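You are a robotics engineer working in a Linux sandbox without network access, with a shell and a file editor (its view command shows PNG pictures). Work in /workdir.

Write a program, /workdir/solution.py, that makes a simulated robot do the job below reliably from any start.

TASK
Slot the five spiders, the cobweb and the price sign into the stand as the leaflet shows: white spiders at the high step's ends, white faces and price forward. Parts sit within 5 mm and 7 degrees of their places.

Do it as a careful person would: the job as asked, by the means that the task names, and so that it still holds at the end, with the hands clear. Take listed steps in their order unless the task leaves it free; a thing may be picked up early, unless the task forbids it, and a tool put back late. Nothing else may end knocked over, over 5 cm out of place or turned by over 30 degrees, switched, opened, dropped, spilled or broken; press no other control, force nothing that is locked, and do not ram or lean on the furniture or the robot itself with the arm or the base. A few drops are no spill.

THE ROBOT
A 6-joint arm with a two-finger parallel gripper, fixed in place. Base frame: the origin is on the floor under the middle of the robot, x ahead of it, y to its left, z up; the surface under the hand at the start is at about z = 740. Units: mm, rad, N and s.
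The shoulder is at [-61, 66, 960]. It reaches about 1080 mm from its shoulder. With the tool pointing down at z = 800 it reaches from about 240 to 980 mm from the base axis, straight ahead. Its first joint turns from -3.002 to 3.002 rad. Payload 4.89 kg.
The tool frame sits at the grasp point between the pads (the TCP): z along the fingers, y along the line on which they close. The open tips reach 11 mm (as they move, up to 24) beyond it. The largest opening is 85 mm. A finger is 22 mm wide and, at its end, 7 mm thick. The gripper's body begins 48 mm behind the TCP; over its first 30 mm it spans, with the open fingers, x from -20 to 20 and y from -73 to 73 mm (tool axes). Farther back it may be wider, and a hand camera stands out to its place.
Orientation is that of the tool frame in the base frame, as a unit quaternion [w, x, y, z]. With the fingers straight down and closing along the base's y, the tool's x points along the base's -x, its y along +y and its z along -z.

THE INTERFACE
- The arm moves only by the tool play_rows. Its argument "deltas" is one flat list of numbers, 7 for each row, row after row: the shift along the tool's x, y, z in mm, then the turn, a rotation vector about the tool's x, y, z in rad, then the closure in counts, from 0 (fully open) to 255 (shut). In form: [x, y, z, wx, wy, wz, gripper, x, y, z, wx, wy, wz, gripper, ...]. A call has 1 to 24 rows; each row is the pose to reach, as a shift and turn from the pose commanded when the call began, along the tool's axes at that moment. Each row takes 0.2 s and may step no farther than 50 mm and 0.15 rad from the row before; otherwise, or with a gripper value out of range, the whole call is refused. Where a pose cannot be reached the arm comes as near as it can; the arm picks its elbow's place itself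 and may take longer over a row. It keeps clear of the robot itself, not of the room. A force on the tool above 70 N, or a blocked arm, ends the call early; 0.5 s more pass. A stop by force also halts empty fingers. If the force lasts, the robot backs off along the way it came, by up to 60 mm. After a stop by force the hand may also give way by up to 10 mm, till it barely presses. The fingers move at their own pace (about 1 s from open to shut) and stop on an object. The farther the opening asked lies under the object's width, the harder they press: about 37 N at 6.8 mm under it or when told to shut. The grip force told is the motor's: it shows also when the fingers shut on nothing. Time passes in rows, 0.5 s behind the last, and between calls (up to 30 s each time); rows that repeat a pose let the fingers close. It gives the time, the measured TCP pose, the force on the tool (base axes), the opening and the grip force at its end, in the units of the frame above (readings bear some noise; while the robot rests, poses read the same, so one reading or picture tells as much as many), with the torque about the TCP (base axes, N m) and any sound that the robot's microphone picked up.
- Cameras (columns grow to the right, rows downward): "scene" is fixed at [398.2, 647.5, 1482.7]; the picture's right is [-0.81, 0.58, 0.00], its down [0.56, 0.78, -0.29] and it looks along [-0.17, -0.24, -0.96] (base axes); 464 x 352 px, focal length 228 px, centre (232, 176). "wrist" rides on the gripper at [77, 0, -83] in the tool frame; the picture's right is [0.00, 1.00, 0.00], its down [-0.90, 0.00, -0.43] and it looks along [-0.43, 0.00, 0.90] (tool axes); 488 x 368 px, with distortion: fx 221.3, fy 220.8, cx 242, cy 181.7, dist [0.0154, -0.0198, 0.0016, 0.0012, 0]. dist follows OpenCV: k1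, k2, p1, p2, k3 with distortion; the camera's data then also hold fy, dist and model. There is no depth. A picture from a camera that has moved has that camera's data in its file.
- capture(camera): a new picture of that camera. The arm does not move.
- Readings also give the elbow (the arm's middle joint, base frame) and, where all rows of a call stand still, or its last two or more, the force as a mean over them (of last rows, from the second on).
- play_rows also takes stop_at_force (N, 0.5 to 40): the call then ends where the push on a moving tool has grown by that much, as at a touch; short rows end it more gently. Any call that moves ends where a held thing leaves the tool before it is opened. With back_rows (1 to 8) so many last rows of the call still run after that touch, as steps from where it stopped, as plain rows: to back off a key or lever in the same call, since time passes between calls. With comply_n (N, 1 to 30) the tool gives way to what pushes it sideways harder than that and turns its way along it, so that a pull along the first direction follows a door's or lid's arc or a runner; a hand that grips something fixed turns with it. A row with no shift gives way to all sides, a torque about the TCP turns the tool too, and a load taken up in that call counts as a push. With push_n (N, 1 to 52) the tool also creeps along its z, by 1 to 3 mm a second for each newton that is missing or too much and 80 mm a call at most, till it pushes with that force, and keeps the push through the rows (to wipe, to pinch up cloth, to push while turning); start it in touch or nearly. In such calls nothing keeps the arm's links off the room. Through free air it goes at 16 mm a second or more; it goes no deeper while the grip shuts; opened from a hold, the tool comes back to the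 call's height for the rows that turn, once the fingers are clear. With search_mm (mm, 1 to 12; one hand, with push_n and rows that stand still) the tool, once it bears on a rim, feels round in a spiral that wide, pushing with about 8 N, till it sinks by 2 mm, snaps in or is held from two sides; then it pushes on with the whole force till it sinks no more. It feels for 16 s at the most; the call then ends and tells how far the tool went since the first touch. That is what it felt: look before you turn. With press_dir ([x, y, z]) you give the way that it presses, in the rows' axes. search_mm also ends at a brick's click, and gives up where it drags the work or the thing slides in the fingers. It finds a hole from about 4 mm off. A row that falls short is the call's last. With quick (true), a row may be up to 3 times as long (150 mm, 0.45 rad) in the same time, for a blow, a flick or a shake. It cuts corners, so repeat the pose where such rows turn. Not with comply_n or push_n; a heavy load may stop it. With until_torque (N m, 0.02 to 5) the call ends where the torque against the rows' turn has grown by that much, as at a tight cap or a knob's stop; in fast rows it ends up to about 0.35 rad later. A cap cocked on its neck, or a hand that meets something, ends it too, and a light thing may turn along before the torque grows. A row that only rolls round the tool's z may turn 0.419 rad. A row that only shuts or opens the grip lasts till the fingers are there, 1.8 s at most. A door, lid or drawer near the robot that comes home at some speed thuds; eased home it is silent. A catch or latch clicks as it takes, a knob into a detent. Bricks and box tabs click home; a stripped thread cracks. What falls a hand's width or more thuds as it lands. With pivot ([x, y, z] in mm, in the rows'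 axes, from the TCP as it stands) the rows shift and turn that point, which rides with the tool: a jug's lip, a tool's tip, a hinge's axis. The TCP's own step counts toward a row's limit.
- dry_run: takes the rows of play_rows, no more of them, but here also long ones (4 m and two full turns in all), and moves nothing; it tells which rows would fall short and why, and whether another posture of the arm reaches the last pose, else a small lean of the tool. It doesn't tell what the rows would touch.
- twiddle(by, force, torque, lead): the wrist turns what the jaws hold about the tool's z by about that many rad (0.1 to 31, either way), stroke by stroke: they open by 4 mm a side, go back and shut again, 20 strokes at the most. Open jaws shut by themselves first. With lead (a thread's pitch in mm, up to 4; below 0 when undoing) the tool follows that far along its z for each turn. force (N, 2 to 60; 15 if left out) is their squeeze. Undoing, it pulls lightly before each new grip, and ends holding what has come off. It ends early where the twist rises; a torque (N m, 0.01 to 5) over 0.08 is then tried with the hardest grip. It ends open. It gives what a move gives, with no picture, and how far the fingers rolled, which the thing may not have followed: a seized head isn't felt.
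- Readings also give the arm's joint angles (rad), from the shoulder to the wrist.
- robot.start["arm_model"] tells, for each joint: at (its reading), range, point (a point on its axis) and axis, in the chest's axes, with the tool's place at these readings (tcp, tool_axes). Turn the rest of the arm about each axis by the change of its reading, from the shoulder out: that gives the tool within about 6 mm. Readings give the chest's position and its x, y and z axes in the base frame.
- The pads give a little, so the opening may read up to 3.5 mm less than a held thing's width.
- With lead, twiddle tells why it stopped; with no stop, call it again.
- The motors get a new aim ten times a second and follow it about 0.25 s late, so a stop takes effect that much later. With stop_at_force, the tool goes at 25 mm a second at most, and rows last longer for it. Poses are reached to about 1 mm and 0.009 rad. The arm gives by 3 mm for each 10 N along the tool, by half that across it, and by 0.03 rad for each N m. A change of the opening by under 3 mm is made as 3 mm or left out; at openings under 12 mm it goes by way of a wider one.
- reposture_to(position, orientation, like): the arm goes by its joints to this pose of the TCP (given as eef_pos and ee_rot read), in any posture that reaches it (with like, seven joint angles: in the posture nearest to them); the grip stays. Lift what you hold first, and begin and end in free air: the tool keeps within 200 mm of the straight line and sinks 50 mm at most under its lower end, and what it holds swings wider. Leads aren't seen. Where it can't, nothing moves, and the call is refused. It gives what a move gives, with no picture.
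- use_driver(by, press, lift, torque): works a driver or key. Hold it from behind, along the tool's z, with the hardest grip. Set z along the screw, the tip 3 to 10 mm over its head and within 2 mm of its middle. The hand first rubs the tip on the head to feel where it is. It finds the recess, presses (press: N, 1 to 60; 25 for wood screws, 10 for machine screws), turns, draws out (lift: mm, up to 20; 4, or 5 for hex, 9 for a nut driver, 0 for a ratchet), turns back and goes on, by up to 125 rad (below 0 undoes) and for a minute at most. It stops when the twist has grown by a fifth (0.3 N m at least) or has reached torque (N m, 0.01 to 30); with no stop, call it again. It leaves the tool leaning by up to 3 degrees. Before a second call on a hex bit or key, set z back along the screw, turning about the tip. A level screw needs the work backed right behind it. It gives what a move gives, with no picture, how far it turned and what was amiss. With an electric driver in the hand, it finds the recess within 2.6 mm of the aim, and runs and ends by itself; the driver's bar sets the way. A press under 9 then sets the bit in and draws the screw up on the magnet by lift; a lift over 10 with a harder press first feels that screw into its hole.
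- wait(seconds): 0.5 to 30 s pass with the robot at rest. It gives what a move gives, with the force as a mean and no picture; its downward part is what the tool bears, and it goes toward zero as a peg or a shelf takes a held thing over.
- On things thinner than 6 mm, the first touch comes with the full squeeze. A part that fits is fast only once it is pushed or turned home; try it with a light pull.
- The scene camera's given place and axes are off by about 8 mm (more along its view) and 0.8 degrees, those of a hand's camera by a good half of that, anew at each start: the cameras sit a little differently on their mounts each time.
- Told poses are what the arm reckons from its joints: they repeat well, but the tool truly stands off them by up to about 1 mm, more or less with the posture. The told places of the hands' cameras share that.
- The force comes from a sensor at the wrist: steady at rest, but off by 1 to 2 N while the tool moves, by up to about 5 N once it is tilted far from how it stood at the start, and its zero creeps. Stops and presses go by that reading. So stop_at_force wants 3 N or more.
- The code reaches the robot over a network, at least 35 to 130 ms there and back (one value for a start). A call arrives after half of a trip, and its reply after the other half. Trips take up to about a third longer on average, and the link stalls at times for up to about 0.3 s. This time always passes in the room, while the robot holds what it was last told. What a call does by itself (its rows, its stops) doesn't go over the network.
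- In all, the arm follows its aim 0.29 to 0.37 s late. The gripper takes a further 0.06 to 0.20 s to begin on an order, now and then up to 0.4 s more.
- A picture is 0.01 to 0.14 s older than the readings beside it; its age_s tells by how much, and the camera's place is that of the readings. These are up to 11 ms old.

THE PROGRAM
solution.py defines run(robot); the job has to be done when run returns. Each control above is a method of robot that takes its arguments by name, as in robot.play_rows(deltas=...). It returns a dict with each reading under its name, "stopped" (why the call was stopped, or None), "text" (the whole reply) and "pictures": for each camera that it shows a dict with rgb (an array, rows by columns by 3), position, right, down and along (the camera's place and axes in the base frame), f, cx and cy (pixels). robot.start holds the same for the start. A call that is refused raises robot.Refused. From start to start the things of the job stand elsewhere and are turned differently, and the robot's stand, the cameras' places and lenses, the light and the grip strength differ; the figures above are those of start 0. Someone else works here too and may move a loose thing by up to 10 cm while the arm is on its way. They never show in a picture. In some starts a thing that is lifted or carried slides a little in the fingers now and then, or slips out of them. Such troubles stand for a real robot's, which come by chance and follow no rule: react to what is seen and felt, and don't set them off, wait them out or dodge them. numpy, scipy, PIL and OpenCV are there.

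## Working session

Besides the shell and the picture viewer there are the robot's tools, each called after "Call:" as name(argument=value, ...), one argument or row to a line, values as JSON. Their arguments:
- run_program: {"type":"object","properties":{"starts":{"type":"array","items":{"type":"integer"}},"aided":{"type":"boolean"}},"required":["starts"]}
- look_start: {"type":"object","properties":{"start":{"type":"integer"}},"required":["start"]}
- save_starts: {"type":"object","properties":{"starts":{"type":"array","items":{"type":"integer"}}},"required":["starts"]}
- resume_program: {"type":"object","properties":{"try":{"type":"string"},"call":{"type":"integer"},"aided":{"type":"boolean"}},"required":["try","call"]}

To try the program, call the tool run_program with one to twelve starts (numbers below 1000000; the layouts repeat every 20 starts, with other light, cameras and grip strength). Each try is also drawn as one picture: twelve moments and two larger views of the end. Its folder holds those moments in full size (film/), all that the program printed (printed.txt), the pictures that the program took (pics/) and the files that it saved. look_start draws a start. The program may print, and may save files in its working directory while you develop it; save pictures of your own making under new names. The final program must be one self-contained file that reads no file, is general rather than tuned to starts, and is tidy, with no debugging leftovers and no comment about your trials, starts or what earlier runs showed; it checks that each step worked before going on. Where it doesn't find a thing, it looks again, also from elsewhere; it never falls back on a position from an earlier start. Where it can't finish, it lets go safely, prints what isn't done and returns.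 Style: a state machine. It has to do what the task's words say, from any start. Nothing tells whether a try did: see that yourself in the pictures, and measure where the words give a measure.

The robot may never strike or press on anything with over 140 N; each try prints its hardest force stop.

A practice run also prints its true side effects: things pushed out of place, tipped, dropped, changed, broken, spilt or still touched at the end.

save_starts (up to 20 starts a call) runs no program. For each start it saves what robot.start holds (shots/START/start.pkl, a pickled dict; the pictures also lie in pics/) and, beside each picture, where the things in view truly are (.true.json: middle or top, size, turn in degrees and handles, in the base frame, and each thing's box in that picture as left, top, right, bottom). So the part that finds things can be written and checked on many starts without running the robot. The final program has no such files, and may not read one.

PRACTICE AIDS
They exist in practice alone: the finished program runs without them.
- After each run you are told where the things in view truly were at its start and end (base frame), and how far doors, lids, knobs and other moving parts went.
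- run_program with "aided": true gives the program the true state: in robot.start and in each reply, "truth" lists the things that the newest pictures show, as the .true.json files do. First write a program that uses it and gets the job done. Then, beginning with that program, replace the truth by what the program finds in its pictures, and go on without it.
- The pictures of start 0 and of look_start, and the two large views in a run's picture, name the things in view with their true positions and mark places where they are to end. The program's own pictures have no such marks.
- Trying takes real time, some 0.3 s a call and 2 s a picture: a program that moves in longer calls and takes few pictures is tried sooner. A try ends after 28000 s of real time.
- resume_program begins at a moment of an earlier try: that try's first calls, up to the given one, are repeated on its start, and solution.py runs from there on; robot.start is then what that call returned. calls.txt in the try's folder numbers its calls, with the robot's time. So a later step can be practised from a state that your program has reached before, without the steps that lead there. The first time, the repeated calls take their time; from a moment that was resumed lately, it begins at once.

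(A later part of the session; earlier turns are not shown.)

View /workdir/tmp/m_scene0.png

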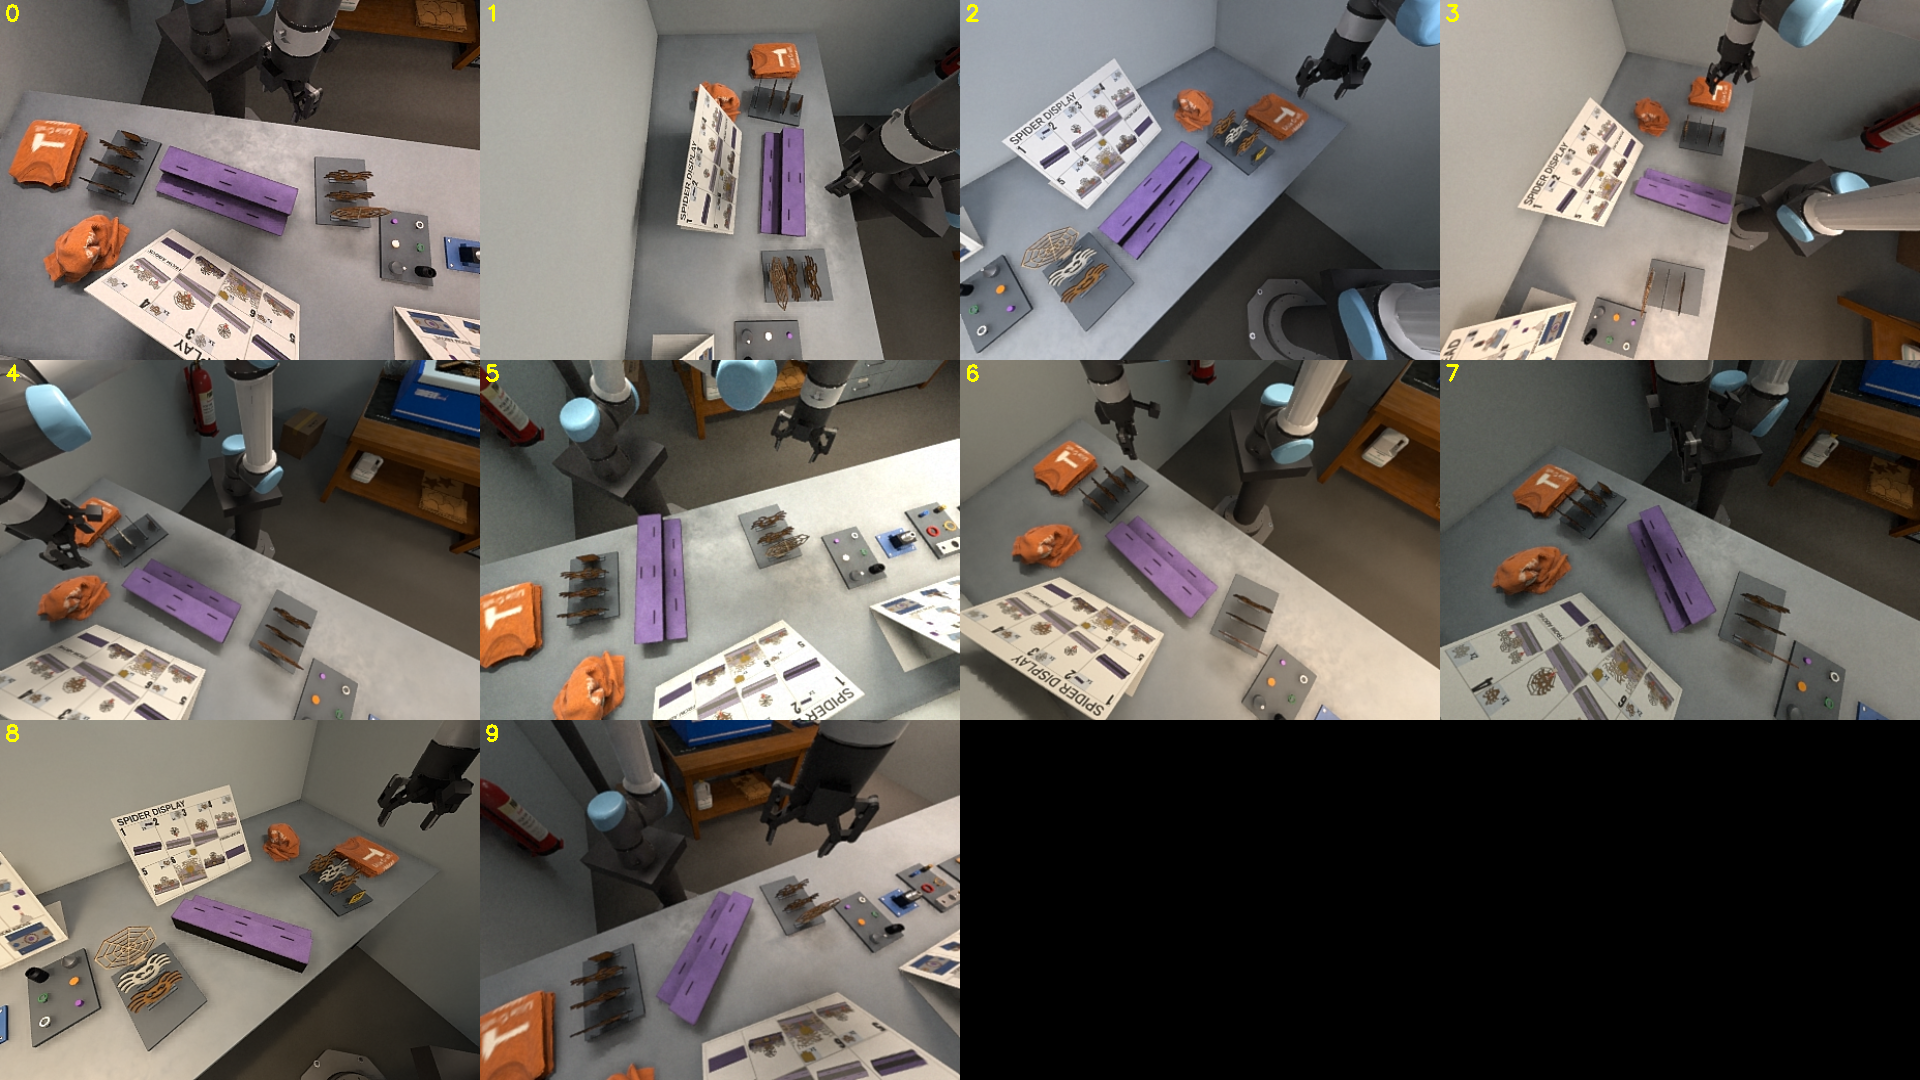

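View /workdir/tmp/m_wrist0.png

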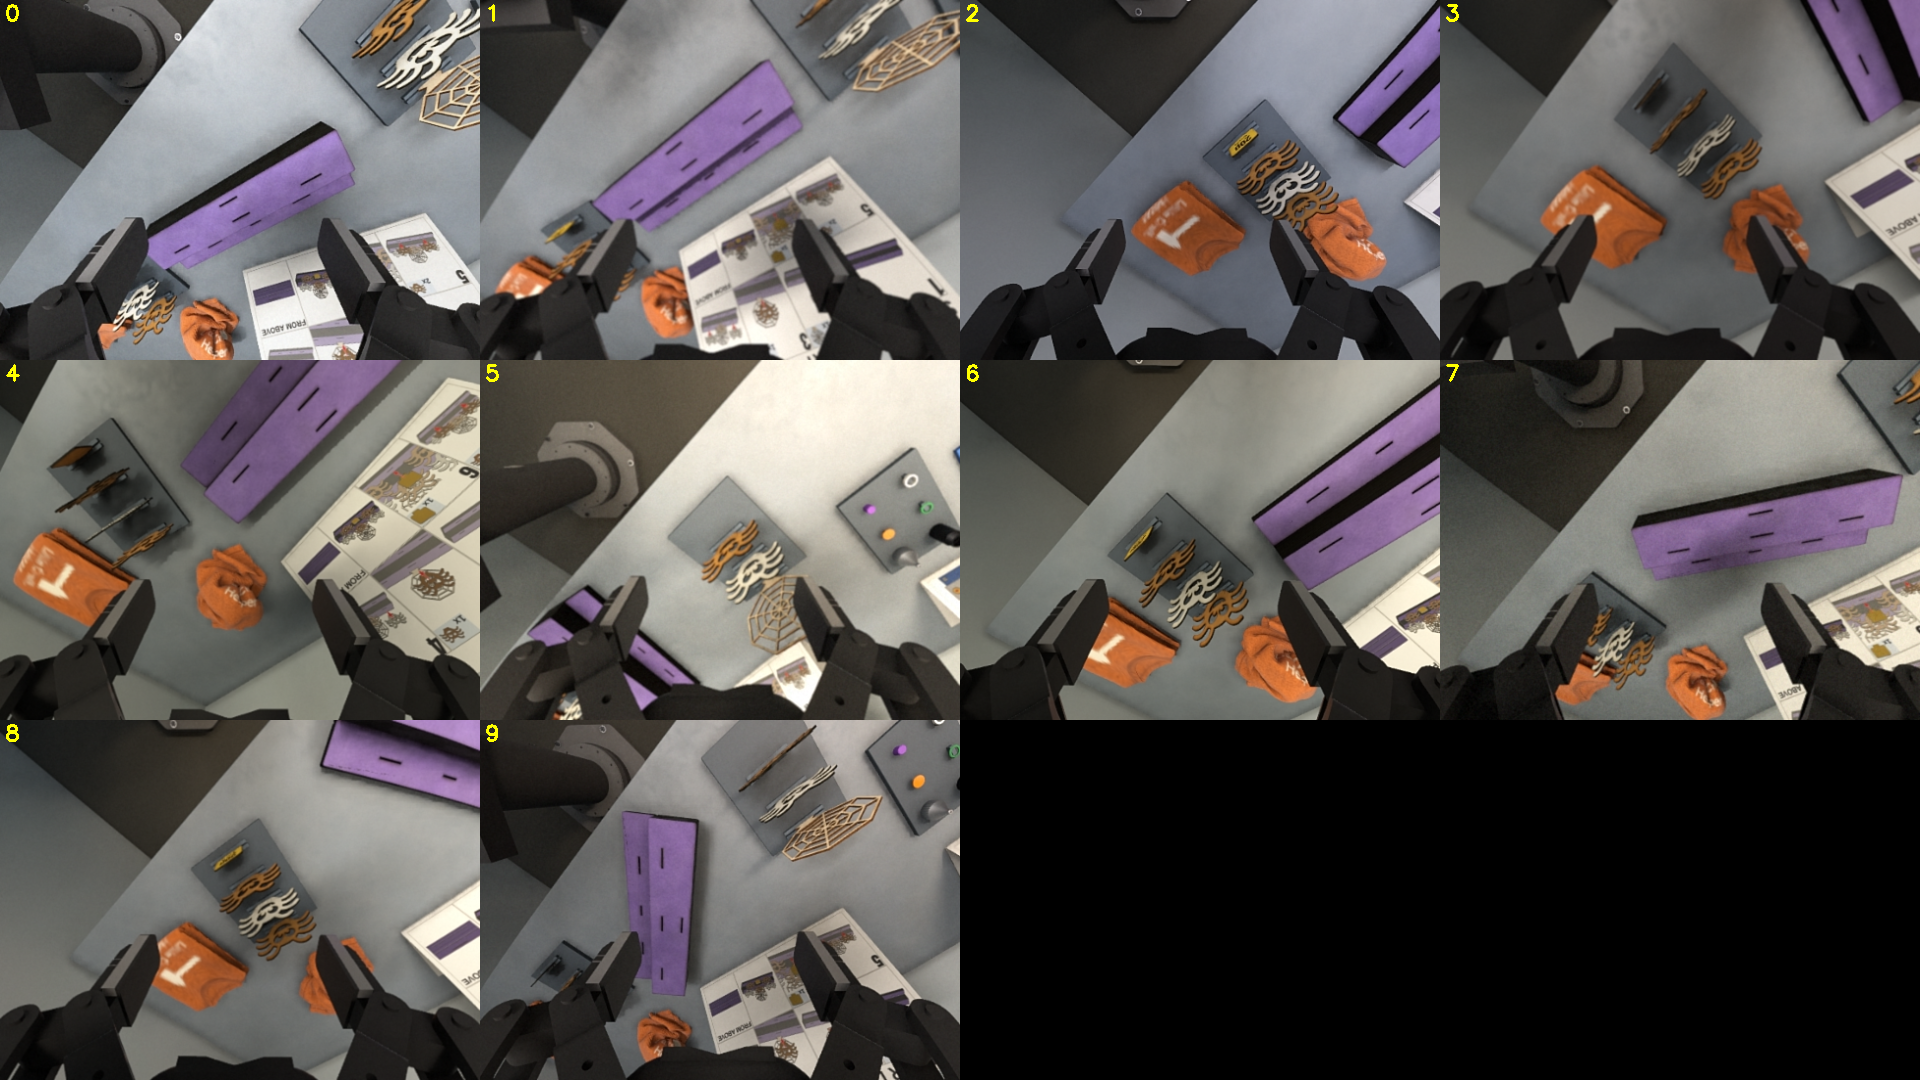

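View /workdir/tmp/m_scene1.png

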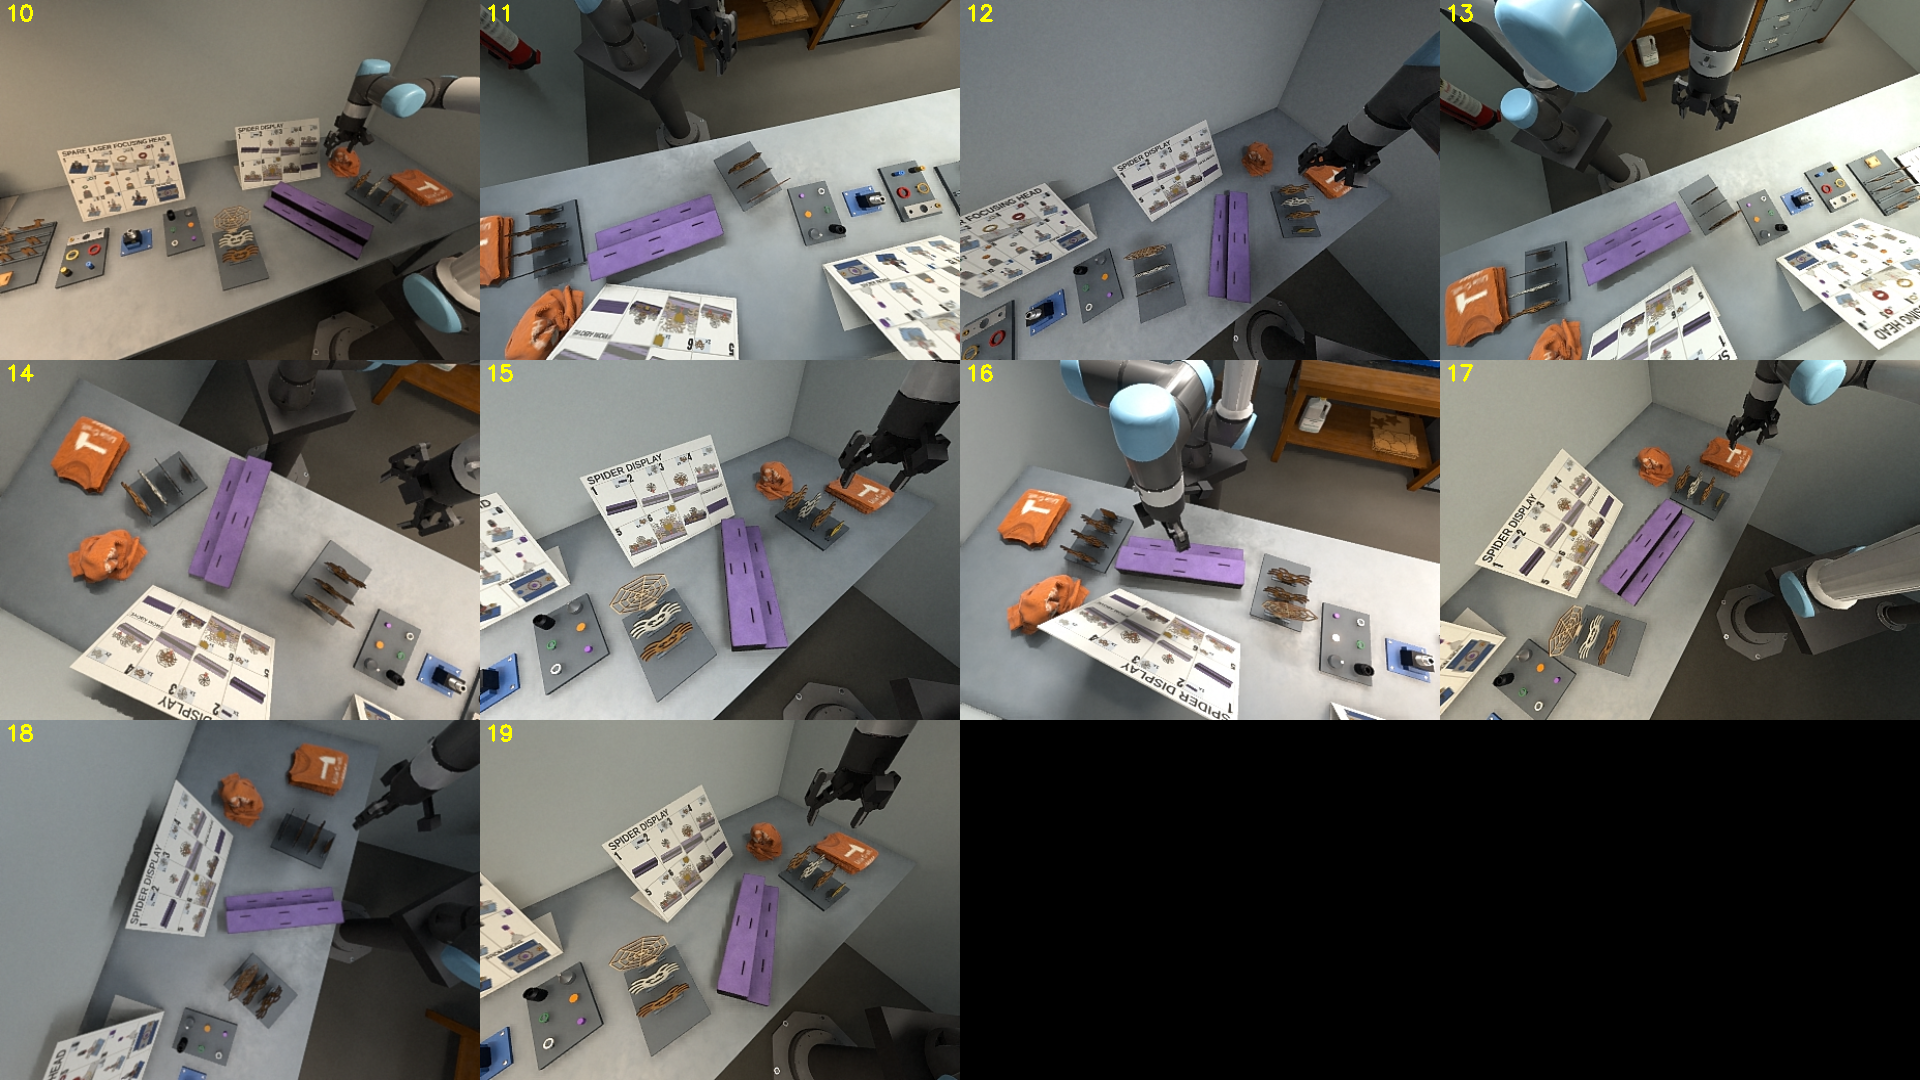

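```bash
cd /workdir; cat > tmp/lib.py <<'E'
import numpy as np, pickle, cv2
from scipy.spatial.transform import Rotation as Rot
CAM_P=np.array([77.,0,-83]); 
_a=np.array([-0.4301,0,0.9028]); CAM_R=np.column_stack([[0,1,0],np.cross(_a,[0,1,0]),_a])
def q2R(q): return Rot.from_quat([q[1],q[2],q[3],q[0]]).as_matrix()
def down(yaw):
    c,s=np.cos(yaw),np.sin(yaw)
    return np.array([[-c,-s,0],[-s,c,0],[0,0,-1.]])
class Arm:
    def __init__(s,robot):
        s.r=robot; s.last=robot.start; s.grip=0; s.n=0
    def pose(s): return np.array(s.last['eef_pos'],float), q2R(s.last['ee_rot'])
    def rows(s,deltas,**k):
        s.last=s.r.play_rows(deltas=[float(x) for x in np.ravel(deltas)],**k); return s.last
    def go(s,p,R,grip=None,step=40,astep=0.13,**k):
        if grip is not None: s.grip=grip
        for _ in range(6):
            p0,R0=s.pose()
            d=R0.T@(np.array(p)-p0); w=Rot.from_matrix(R0.T@R).as_rotvec()
            n=max(1,int(np.ceil(max(np.linalg.norm(d)/step,np.linalg.norm(w)/astep))))
            m=min(n,24)
            s.rows([list(d*i/n)+list(w*i/n)+[s.grip] for i in range(1,m+1)],**k)
            if s.last['stopped']: print('stopped',s.last['stopped']); break
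            if m==n: break
        return s.last
    def look(s,eye,target,yaw=None):
        eye=np.array(eye,float); a=np.array(target,float)-eye; a/=np.linalg.norm(a)
        if yaw is None: right=np.cross([0,0,1.],a)
        else: right=np.array([-np.sin(yaw),np.cos(yaw),0]); right-=a*(right@a)
        right/=np.linalg.norm(right)
        C=np.column_stack([right,np.cross(a,right),a]); R=C@CAM_R.T
        return s.go(eye-R@CAM_P,R)
    def snap(s,name,cam='wrist'):
        r=s.r.capture(camera=cam)
        pickle.dump({'pic':r['pictures'][cam],'last':{k:v for k,v in s.last.items() if k!='pictures'},'truth':r.get('truth')},open(name+'.pkl','wb'))
        return r
E
cat tmp/lib.py > solution.py; cat >> solution.py <<'E'
def frame(c,yaw):
    y=np.radians(yaw); X=np.array([np.cos(y),np.sin(y),0]); Y=np.array([-np.sin(y),np.cos(y),0])
    return lambda x,yy,z: np.array([c[0],c[1],740.])+X*x+Y*yy+np.array([0,0,z])
def run(robot):
    a=Arm(robot)
    print(robot.start['truth'])
    L=frame([486,591],-53)
    for i,(x,z) in enumerate([(0,0),(-130,60),(0,60),(130,60),(-130,-40),(0,-40),(130,-40)]):
        d=300 if i==0 else 190
        t=L(x,z*0.73,135+z)
        e=t+(L(0,-0.75,0.66)-L(0,0,0))*d
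        r=a.look(e,t)
        if i==0: print(r['text'], r.keys(), r['pictures'].keys())
        a.snap(f'leaf{i}')
    S=frame([313,383],-36)
    for i,x in enumerate([0,-130,130]):
        a.look(S(x,-20,330 if i==0 else 240),S(x,0,50),np.radians(54)); a.snap(f'stand{i}')
    p,R=a.pose(); a.go([p[0],p[1],1020],down(0.7))
    for nm,c,yaw in [('A',[535,160],-48),('B',[75,628],-48)]:
        B=frame(c,yaw)
        p,R=a.pose(); a.go([p[0],p[1],1040],down(0.7))
        a.go(B(0,-50,300),down(0.7))
        for i,(e,t) in enumerate([((0,-130,380),(0,0,50)),((0,0,370),(0,1,50)),((0,-230,230),(0,-30,60)),((0,-260,170),(0,-30,60))]):
            a.look(B(*e),B(*t),np.radians(yaw+90)); r=a.snap(f'{nm}{i}')
            print(nm,i,a.last['eef_pos'],a.last['joint angles'])
        a.look(B(0,-230,330),B(0,-30,60),np.radians(yaw+90))
    print(r['text'])
E
```

```text
(no output)
```

Call:
run_program(
  starts=[16],
  aided=true,
)

```text
start 16: the program ran to its end; ended at 41 s after 43 calls; force stops 0; side effects: none; picture: runs/003_start16/film.png
truly, at the start (base frame, mm): stepped display stand middle [313.0, 383.0, 772.0], turned -36.0 degrees; brown display spider middle [52.0, 608.0, 803.0], turned -48.0 degrees; brown display spider middle [513.0, 141.0, 803.0], turned -48.0 degrees; brown display spider middle [602.0, 220.0, 803.0], turned -48.0 degrees; white display spider middle [97.0, 648.0, 803.0], turned -48.0 degrees; white display spider middle [557.0, 180.0, 803.0], turned -48.0 degrees; cobweb cutout middle [140.0, 687.0, 836.0], turned -48.0 degrees; price sign middle [468.0, 101.0, 782.0], turned -48.0 degrees; spider leaflet middle [486.0, 591.0, 873.0], turned -53.0 degrees; spider and price board middle [535.0, 160.0,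 751.0], turned -48.0 degrees; spider and cobweb board middle [75.0, 628.0, 751.0], turned -48.0 degrees
truly, at the end (base frame, mm): stepped display stand middle [313.0, 383.0, 772.0], turned -36.0 degrees; brown display spider middle [52.0, 608.0, 803.0], turned -48.0 degrees; brown display spider middle [513.0, 141.0, 803.0], turned -48.0 degrees; brown display spider middle [602.0, 220.0, 803.0], turned -48.0 degrees; white display spider middle [97.0, 648.0, 803.0], turned -48.0 degrees; white display spider middle [557.0, 180.0, 803.0], turned -48.0 degrees; cobweb cutout middle [140.0, 687.0, 836.0], turned -48.0 degrees; price sign middle [468.0, 101.0, 782.0], turned -48.0 degrees; spider and cobweb board middle [75.0, 628.0, 751.0], turned -48.0 degrees; dust cap middle [-18.0, 774.0, 760.0], turned -45.0 degrees; spacer ring middle [-67.0, 824.0, 764.0], turned -45.0 degrees; focus lens middle [28.0, 820.0, 763.0], turned -45.0 degrees; lens parts board middle [4.0, 845.0, 751.0], turned -45.0 degrees; seal ring middle [-21.0, 870.0, 763.0], turned -45.0 degrees; air nozzle middle [74.0, 866.0, 775.0], turned -45.0 degrees; lens tube middle [25.0, 916.0, 775.0], turned -45.0 degrees
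oot_top_z': [753.0, 852.0]}, {'name': 'brown display spider', 'centre': [602.0, 220.0, 803.0], 'size': [128.0, 98.0, 3.0], 'yaw': -48.0, 'tilt': 90, 'foot_top_z': [753.0, 852.0]}, {'name': 'white display spider', 'centre': [97.0, 648.0, 803.0], 'size': [128.0, 98.0, 3.0], 'yaw': -48.0, 'tilt': 90, 'foot_top_z': [753.0, 852.0]}, {'name': 'white display spider', 'centre': [557.0, 180.0, 803.0], 'size': [128.0, 98.0, 3.0], 'yaw': -48.0, 'tilt': 90, 'foot_top_z': [753.0, 852.0]}, {'name': 'cobweb cutout', 'centre': [140.0, 687.0, 836.0], 'size': [133.0, 165.0, 3.0], 'yaw': -48.0, 'tilt': 92, 'foot_top_z': [753.0, 918.0]}, {'name': 'price sign', 'centre': [468.0, 101.0, 782.0], 'size': [58.0, 57.0, 3.0], 'yaw': -48.0, 'tilt': 90, 'foot_top_z': [753.0, 810.0]}, {'name': 'spider leaflet', 'centre': [486.0, 591.0, 873.0], 'size': [420.0, 193.0, 265.0], 'yaw': -53.0, 'tilt': 0, 'foot_top_z': [740.0, 1005.0]}, {'name': 'spider and price board', 'centre': [535.0, 160.0, 751.0], 'size': [160.0, 220.0, 22.0], 'yaw': -48.0, 'tilt': 0, 'foot_top_z': [740.0, 761.0]}, {'name': 'spider and cobweb board', 'centre': [75.0, 628.0, 751.0], 'size': [160.0, 220.0, 22.0], 'yaw': -48.0, 'tilt': 0, 'foot_top_z': [740.0, 761.0]}]
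clock: 1.9
eef_pos: [388.4, 517.7, 1026.0]
ee_rot: [0.19, -0.313, 0.929, 0.061]
wrist_force: [-1.7, -0.1, 0.3]
torque: [0.01, -0.22, -0.04]
finger_gap: 85.3
gripper_force: 0.0
joint angles: [0.813, 0.15, 0.0, 1.869, 2.414, 1.641, 0.15]
elbow: [98.0, 51.1, 1380.0]
joints allow a turn about the tool's z of: [2.793, -3.142]
chest position: [-0.0, 0.0, 959.9]
chest axes: [[1.0, 0.0, 0.0], [0.0, 1.0, 0.0], [0.0, 0.0, 1.0]] dict_keys(['stopped', 'text', 'clock', 'eef_pos', 'ee_rot', 'wrist_force', 'torque', 'finger_gap', 'gripper_force', 'joint angles', 'elbow', "joints allow a turn about the tool's z of", 'chest position', 'chest axes', 'truth', 'pictures']) dict_keys([])
A 0 [491.6, 120.9, 1032.4] [-0.002, -0.08, 0.0, 1.922, 1.791, 1.621, -0.731]
A 1 [559.9, 183.2, 1001.0] [0.197, 0.347, 0.0, 1.487, 1.445, 1.789, -0.49]
A 2 [442.3, 75.4, 926.5] [-0.422, -0.325, 0.0, 2.536, 2.393, 1.183, -1.119]
A 3 [425.1, 61.1, 894.3] [-0.71, -0.365, 0.0, 2.744, 2.477, 0.901, -1.412]
B 0 [31.2, 589.4, 1031.6] [1.374, 0.25, 0.0, 1.56, 1.756, 1.531, 0.642]
B 1 [100.5, 650.1, 1002.3] [1.223, 0.585, 0.0, 1.126, 1.319, 1.367, 0.45]
B 2 [-18.1, 543.2, 926.4] [1.609, 0.213, 0.0, 2.068, 2.557, 1.894, 0.833]
B 3 [-34.9, 529.4, 893.3] [1.737, 0.328, 0.0, 2.194, 2.93, 2.124, 0.887]
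taken
```

```bash
cd /workdir; ls runs/003_start16 runs/003_start16/*/ | head -80; cat runs/003_start16/calls.txt | head -20; cat > tmp/show.py <<'E'
import sys,pickle,cv2,numpy as np
def load(f): return pickle.load(open(f,'rb'))
def mont(files,out,scale=2,cols=2):
    ims=[]
    for f in files:
        im=load(f)['pic']['rgb'][:,:,::-1] if f.endswith('pkl') else cv2.imread(f)
        im=cv2.resize(im,None,fx=scale,fy=scale,interpolation=cv2.INTER_CUBIC); cv2.putText(im,f.split('/')[-1],(5,20),0,0.6,(0,255,255),1); ims.append(im)
    H=max(i.shape[0] for i in ims); W=max(i.shape[1] for i in ims)
    ims=[cv2.copyMakeBorder(i,0,H-i.shape[0],0,W-i.shape[1],0) for i in ims]
    while len(ims)%cols: ims.append(np.zeros_like(ims[0]))
    cv2.imwrite(out,np.vstack([np.hstack(ims[i:i+cols]) for i in range(0,len(ims),cols)]))
if __name__=='__main__': mont(sys.argv[4:],sys.argv[1],float(sys.argv[2]),int(sys.argv[3]))
E
R=runs/003_start16; python3 tmp/show.py tmp/a.png 2 2 $R/leaf{1,3,4,6}.pkl;python3 tmp/show.py tmp/b.png 3 1 $R/leaf0.pkl
```

```text
runs/003_start16:
A0.pkl
A1.pkl
A2.pkl
A3.pkl
B0.pkl
B1.pkl
B2.pkl
B3.pkl
calls.txt
film
film.png
leaf0.pkl
leaf1.pkl
leaf2.pkl
leaf3.pkl
leaf4.pkl
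leaf5.pkl
leaf6.pkl
pics
printed.txt
solution.py
stand0.pkl
stand1.pkl
stand2.pkl

runs/003_start16/film/:
00_0s.png
01_5s.png
02_5s.png
03_10s.png
04_16s.png
05_22s.png
06_22s.png
07_28s.png
08_34s.png
09_40s.png
10_40s.png
11_41s.png

runs/003_start16/pics/:
000_scene.json
000_scene.png
000_wrist.json
000_wrist.png
002_wrist.json
002_wrist.png
004_wrist.json
004_wrist.png
007_wrist.json
007_wrist.png
009_wrist.json
009_wrist.png
011_wrist.json
011_wrist.png
014_wrist.json
014_wrist.png
016_wrist.json
016_wrist.png
018_wrist.json
018_wrist.png
021_wrist.json
021_wrist.png
023_wrist.json
023_wrist.png
029_wrist.json
029_wrist.png
031_wrist.json
031_wrist.png
033_wrist.json
033_wrist.png
036_wrist.json
036_wrist.png
042_wrist.json
042_wrist.png
044_wrist.json
044_wrist.png
046_wrist.json
046_wrist.png
049_wrist.json
1 1.9 s play_rows
2 1.9 s capture
3 3.6 s play_rows
4 3.6 s capture
5 5.1 s play_rows
6 5.1 s capture
7 6.6 s play_rows
8 6.6 s capture
9 8.9 s play_rows
10 8.9 s capture
11 10.4 s play_rows
12 10.5 s capture
13 11.9 s play_rows
14 12.0 s capture
15 14.2 s play_rows
16 14.3 s capture
17 15.9 s play_rows
18 15.9 s capture
19 18.0 s play_rows
20 18.1 s capture
```

View /workdir/tmp/a.png

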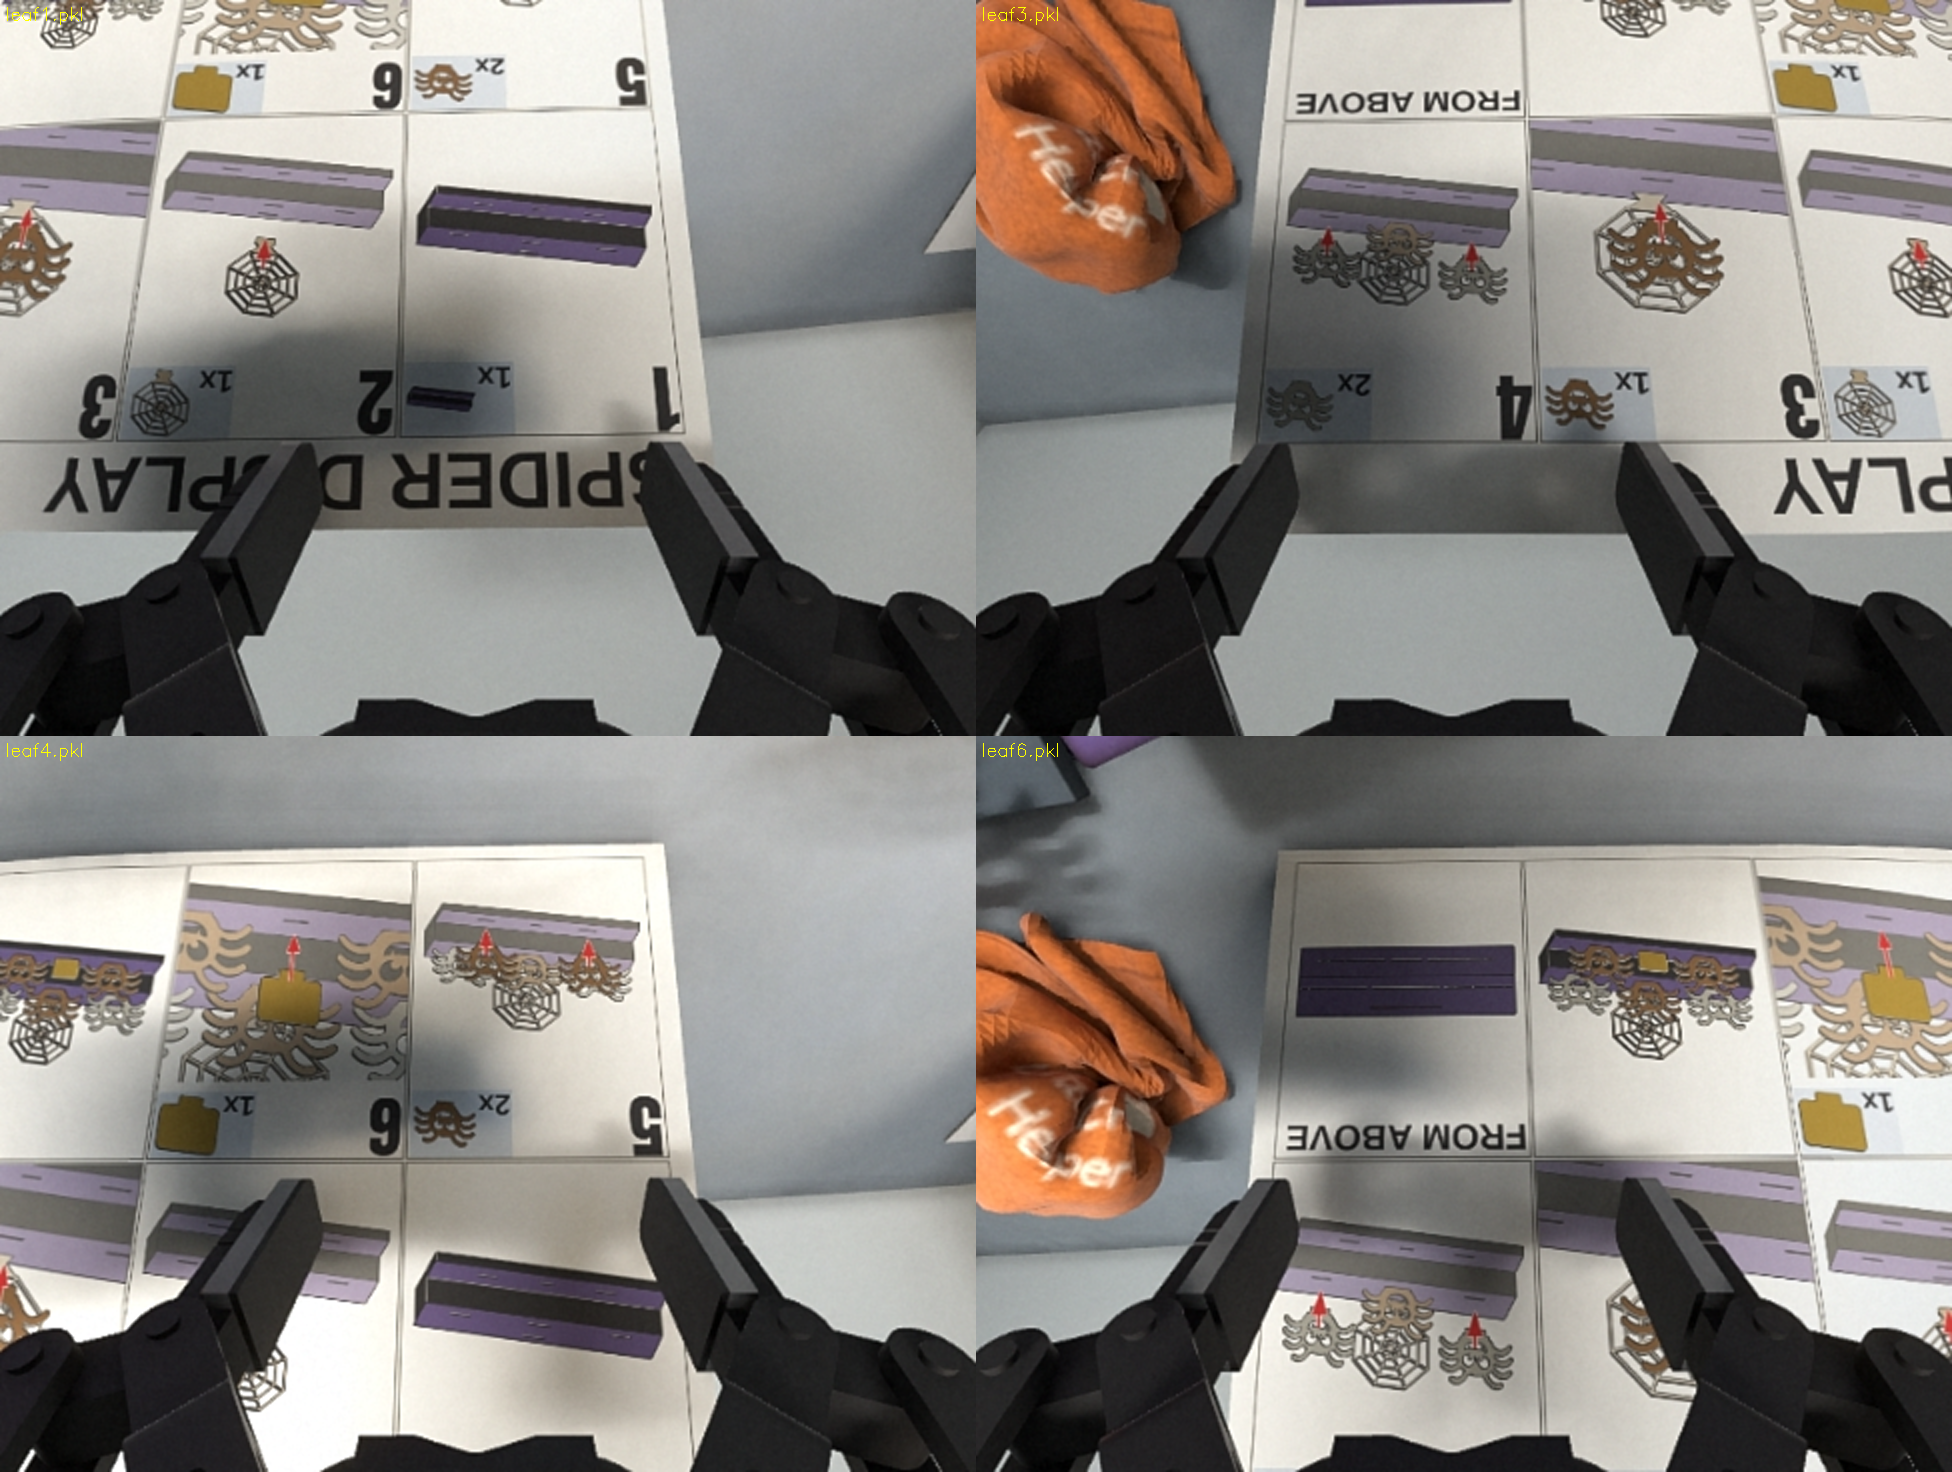

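View /workdir/tmp/b.png

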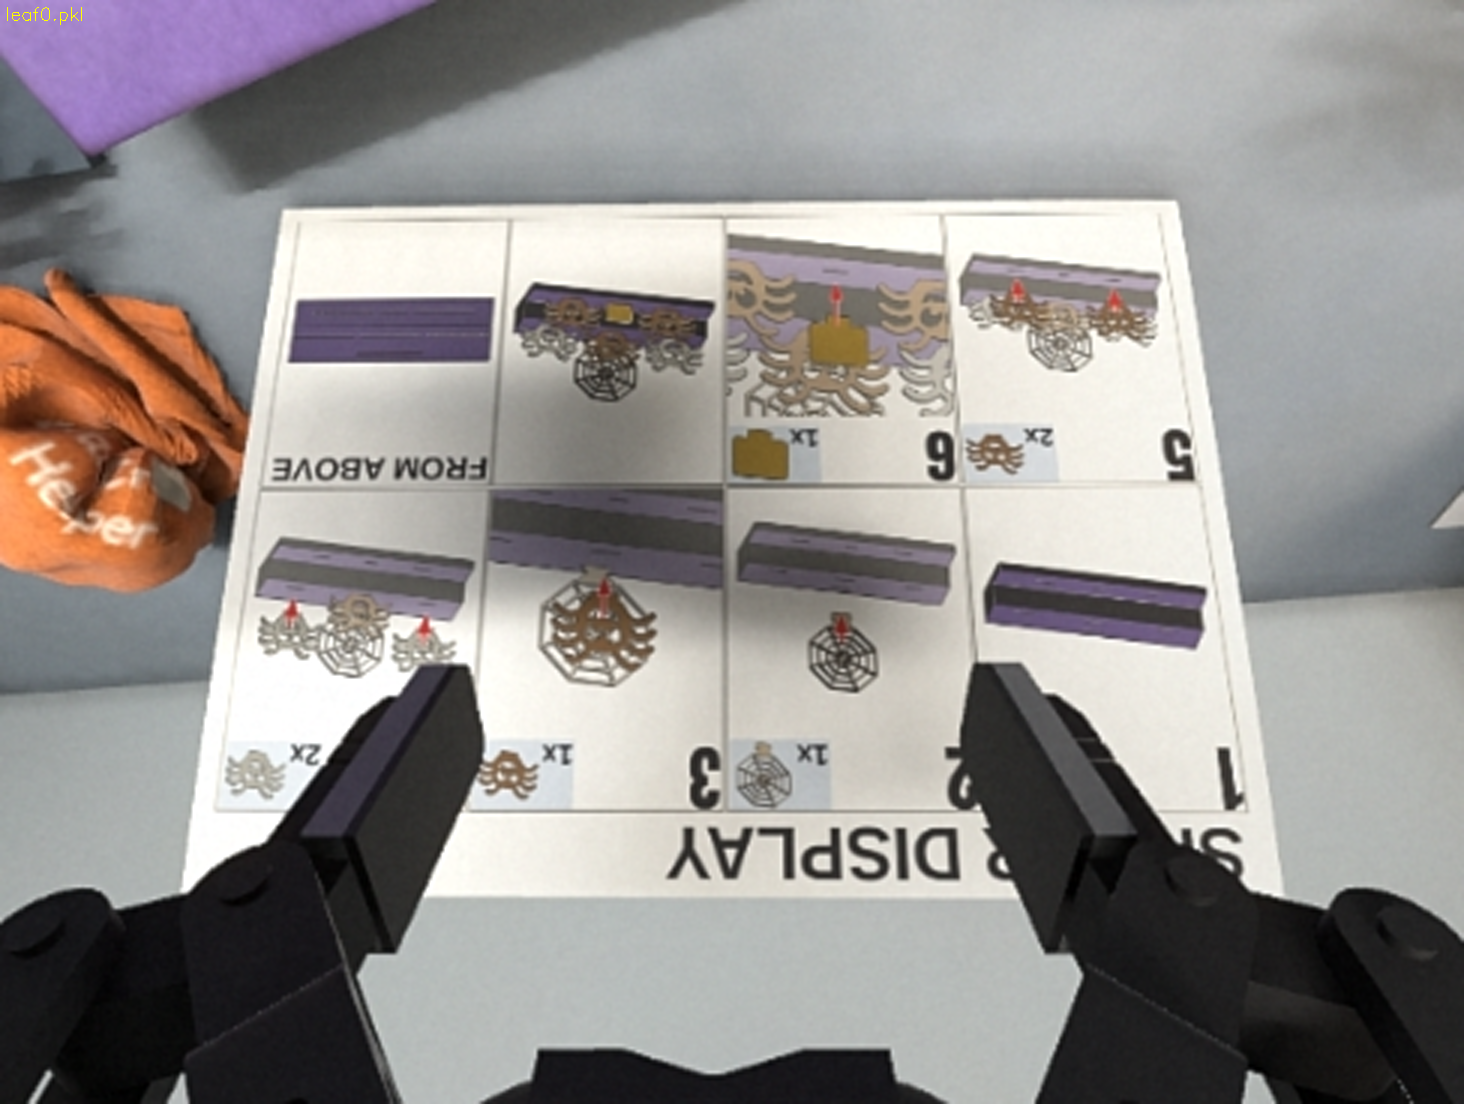

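```bash
cd /workdir; R=runs/003_start16; python3 tmp/show.py tmp/a.png 2 2 $R/stand{0,1,2}.pkl $R/A0.pkl;python3 tmp/show.py tmp/b.png 2 2 $R/A{2,3}.pkl $R/B{2,3}.pkl
```

```text
(no output)
```

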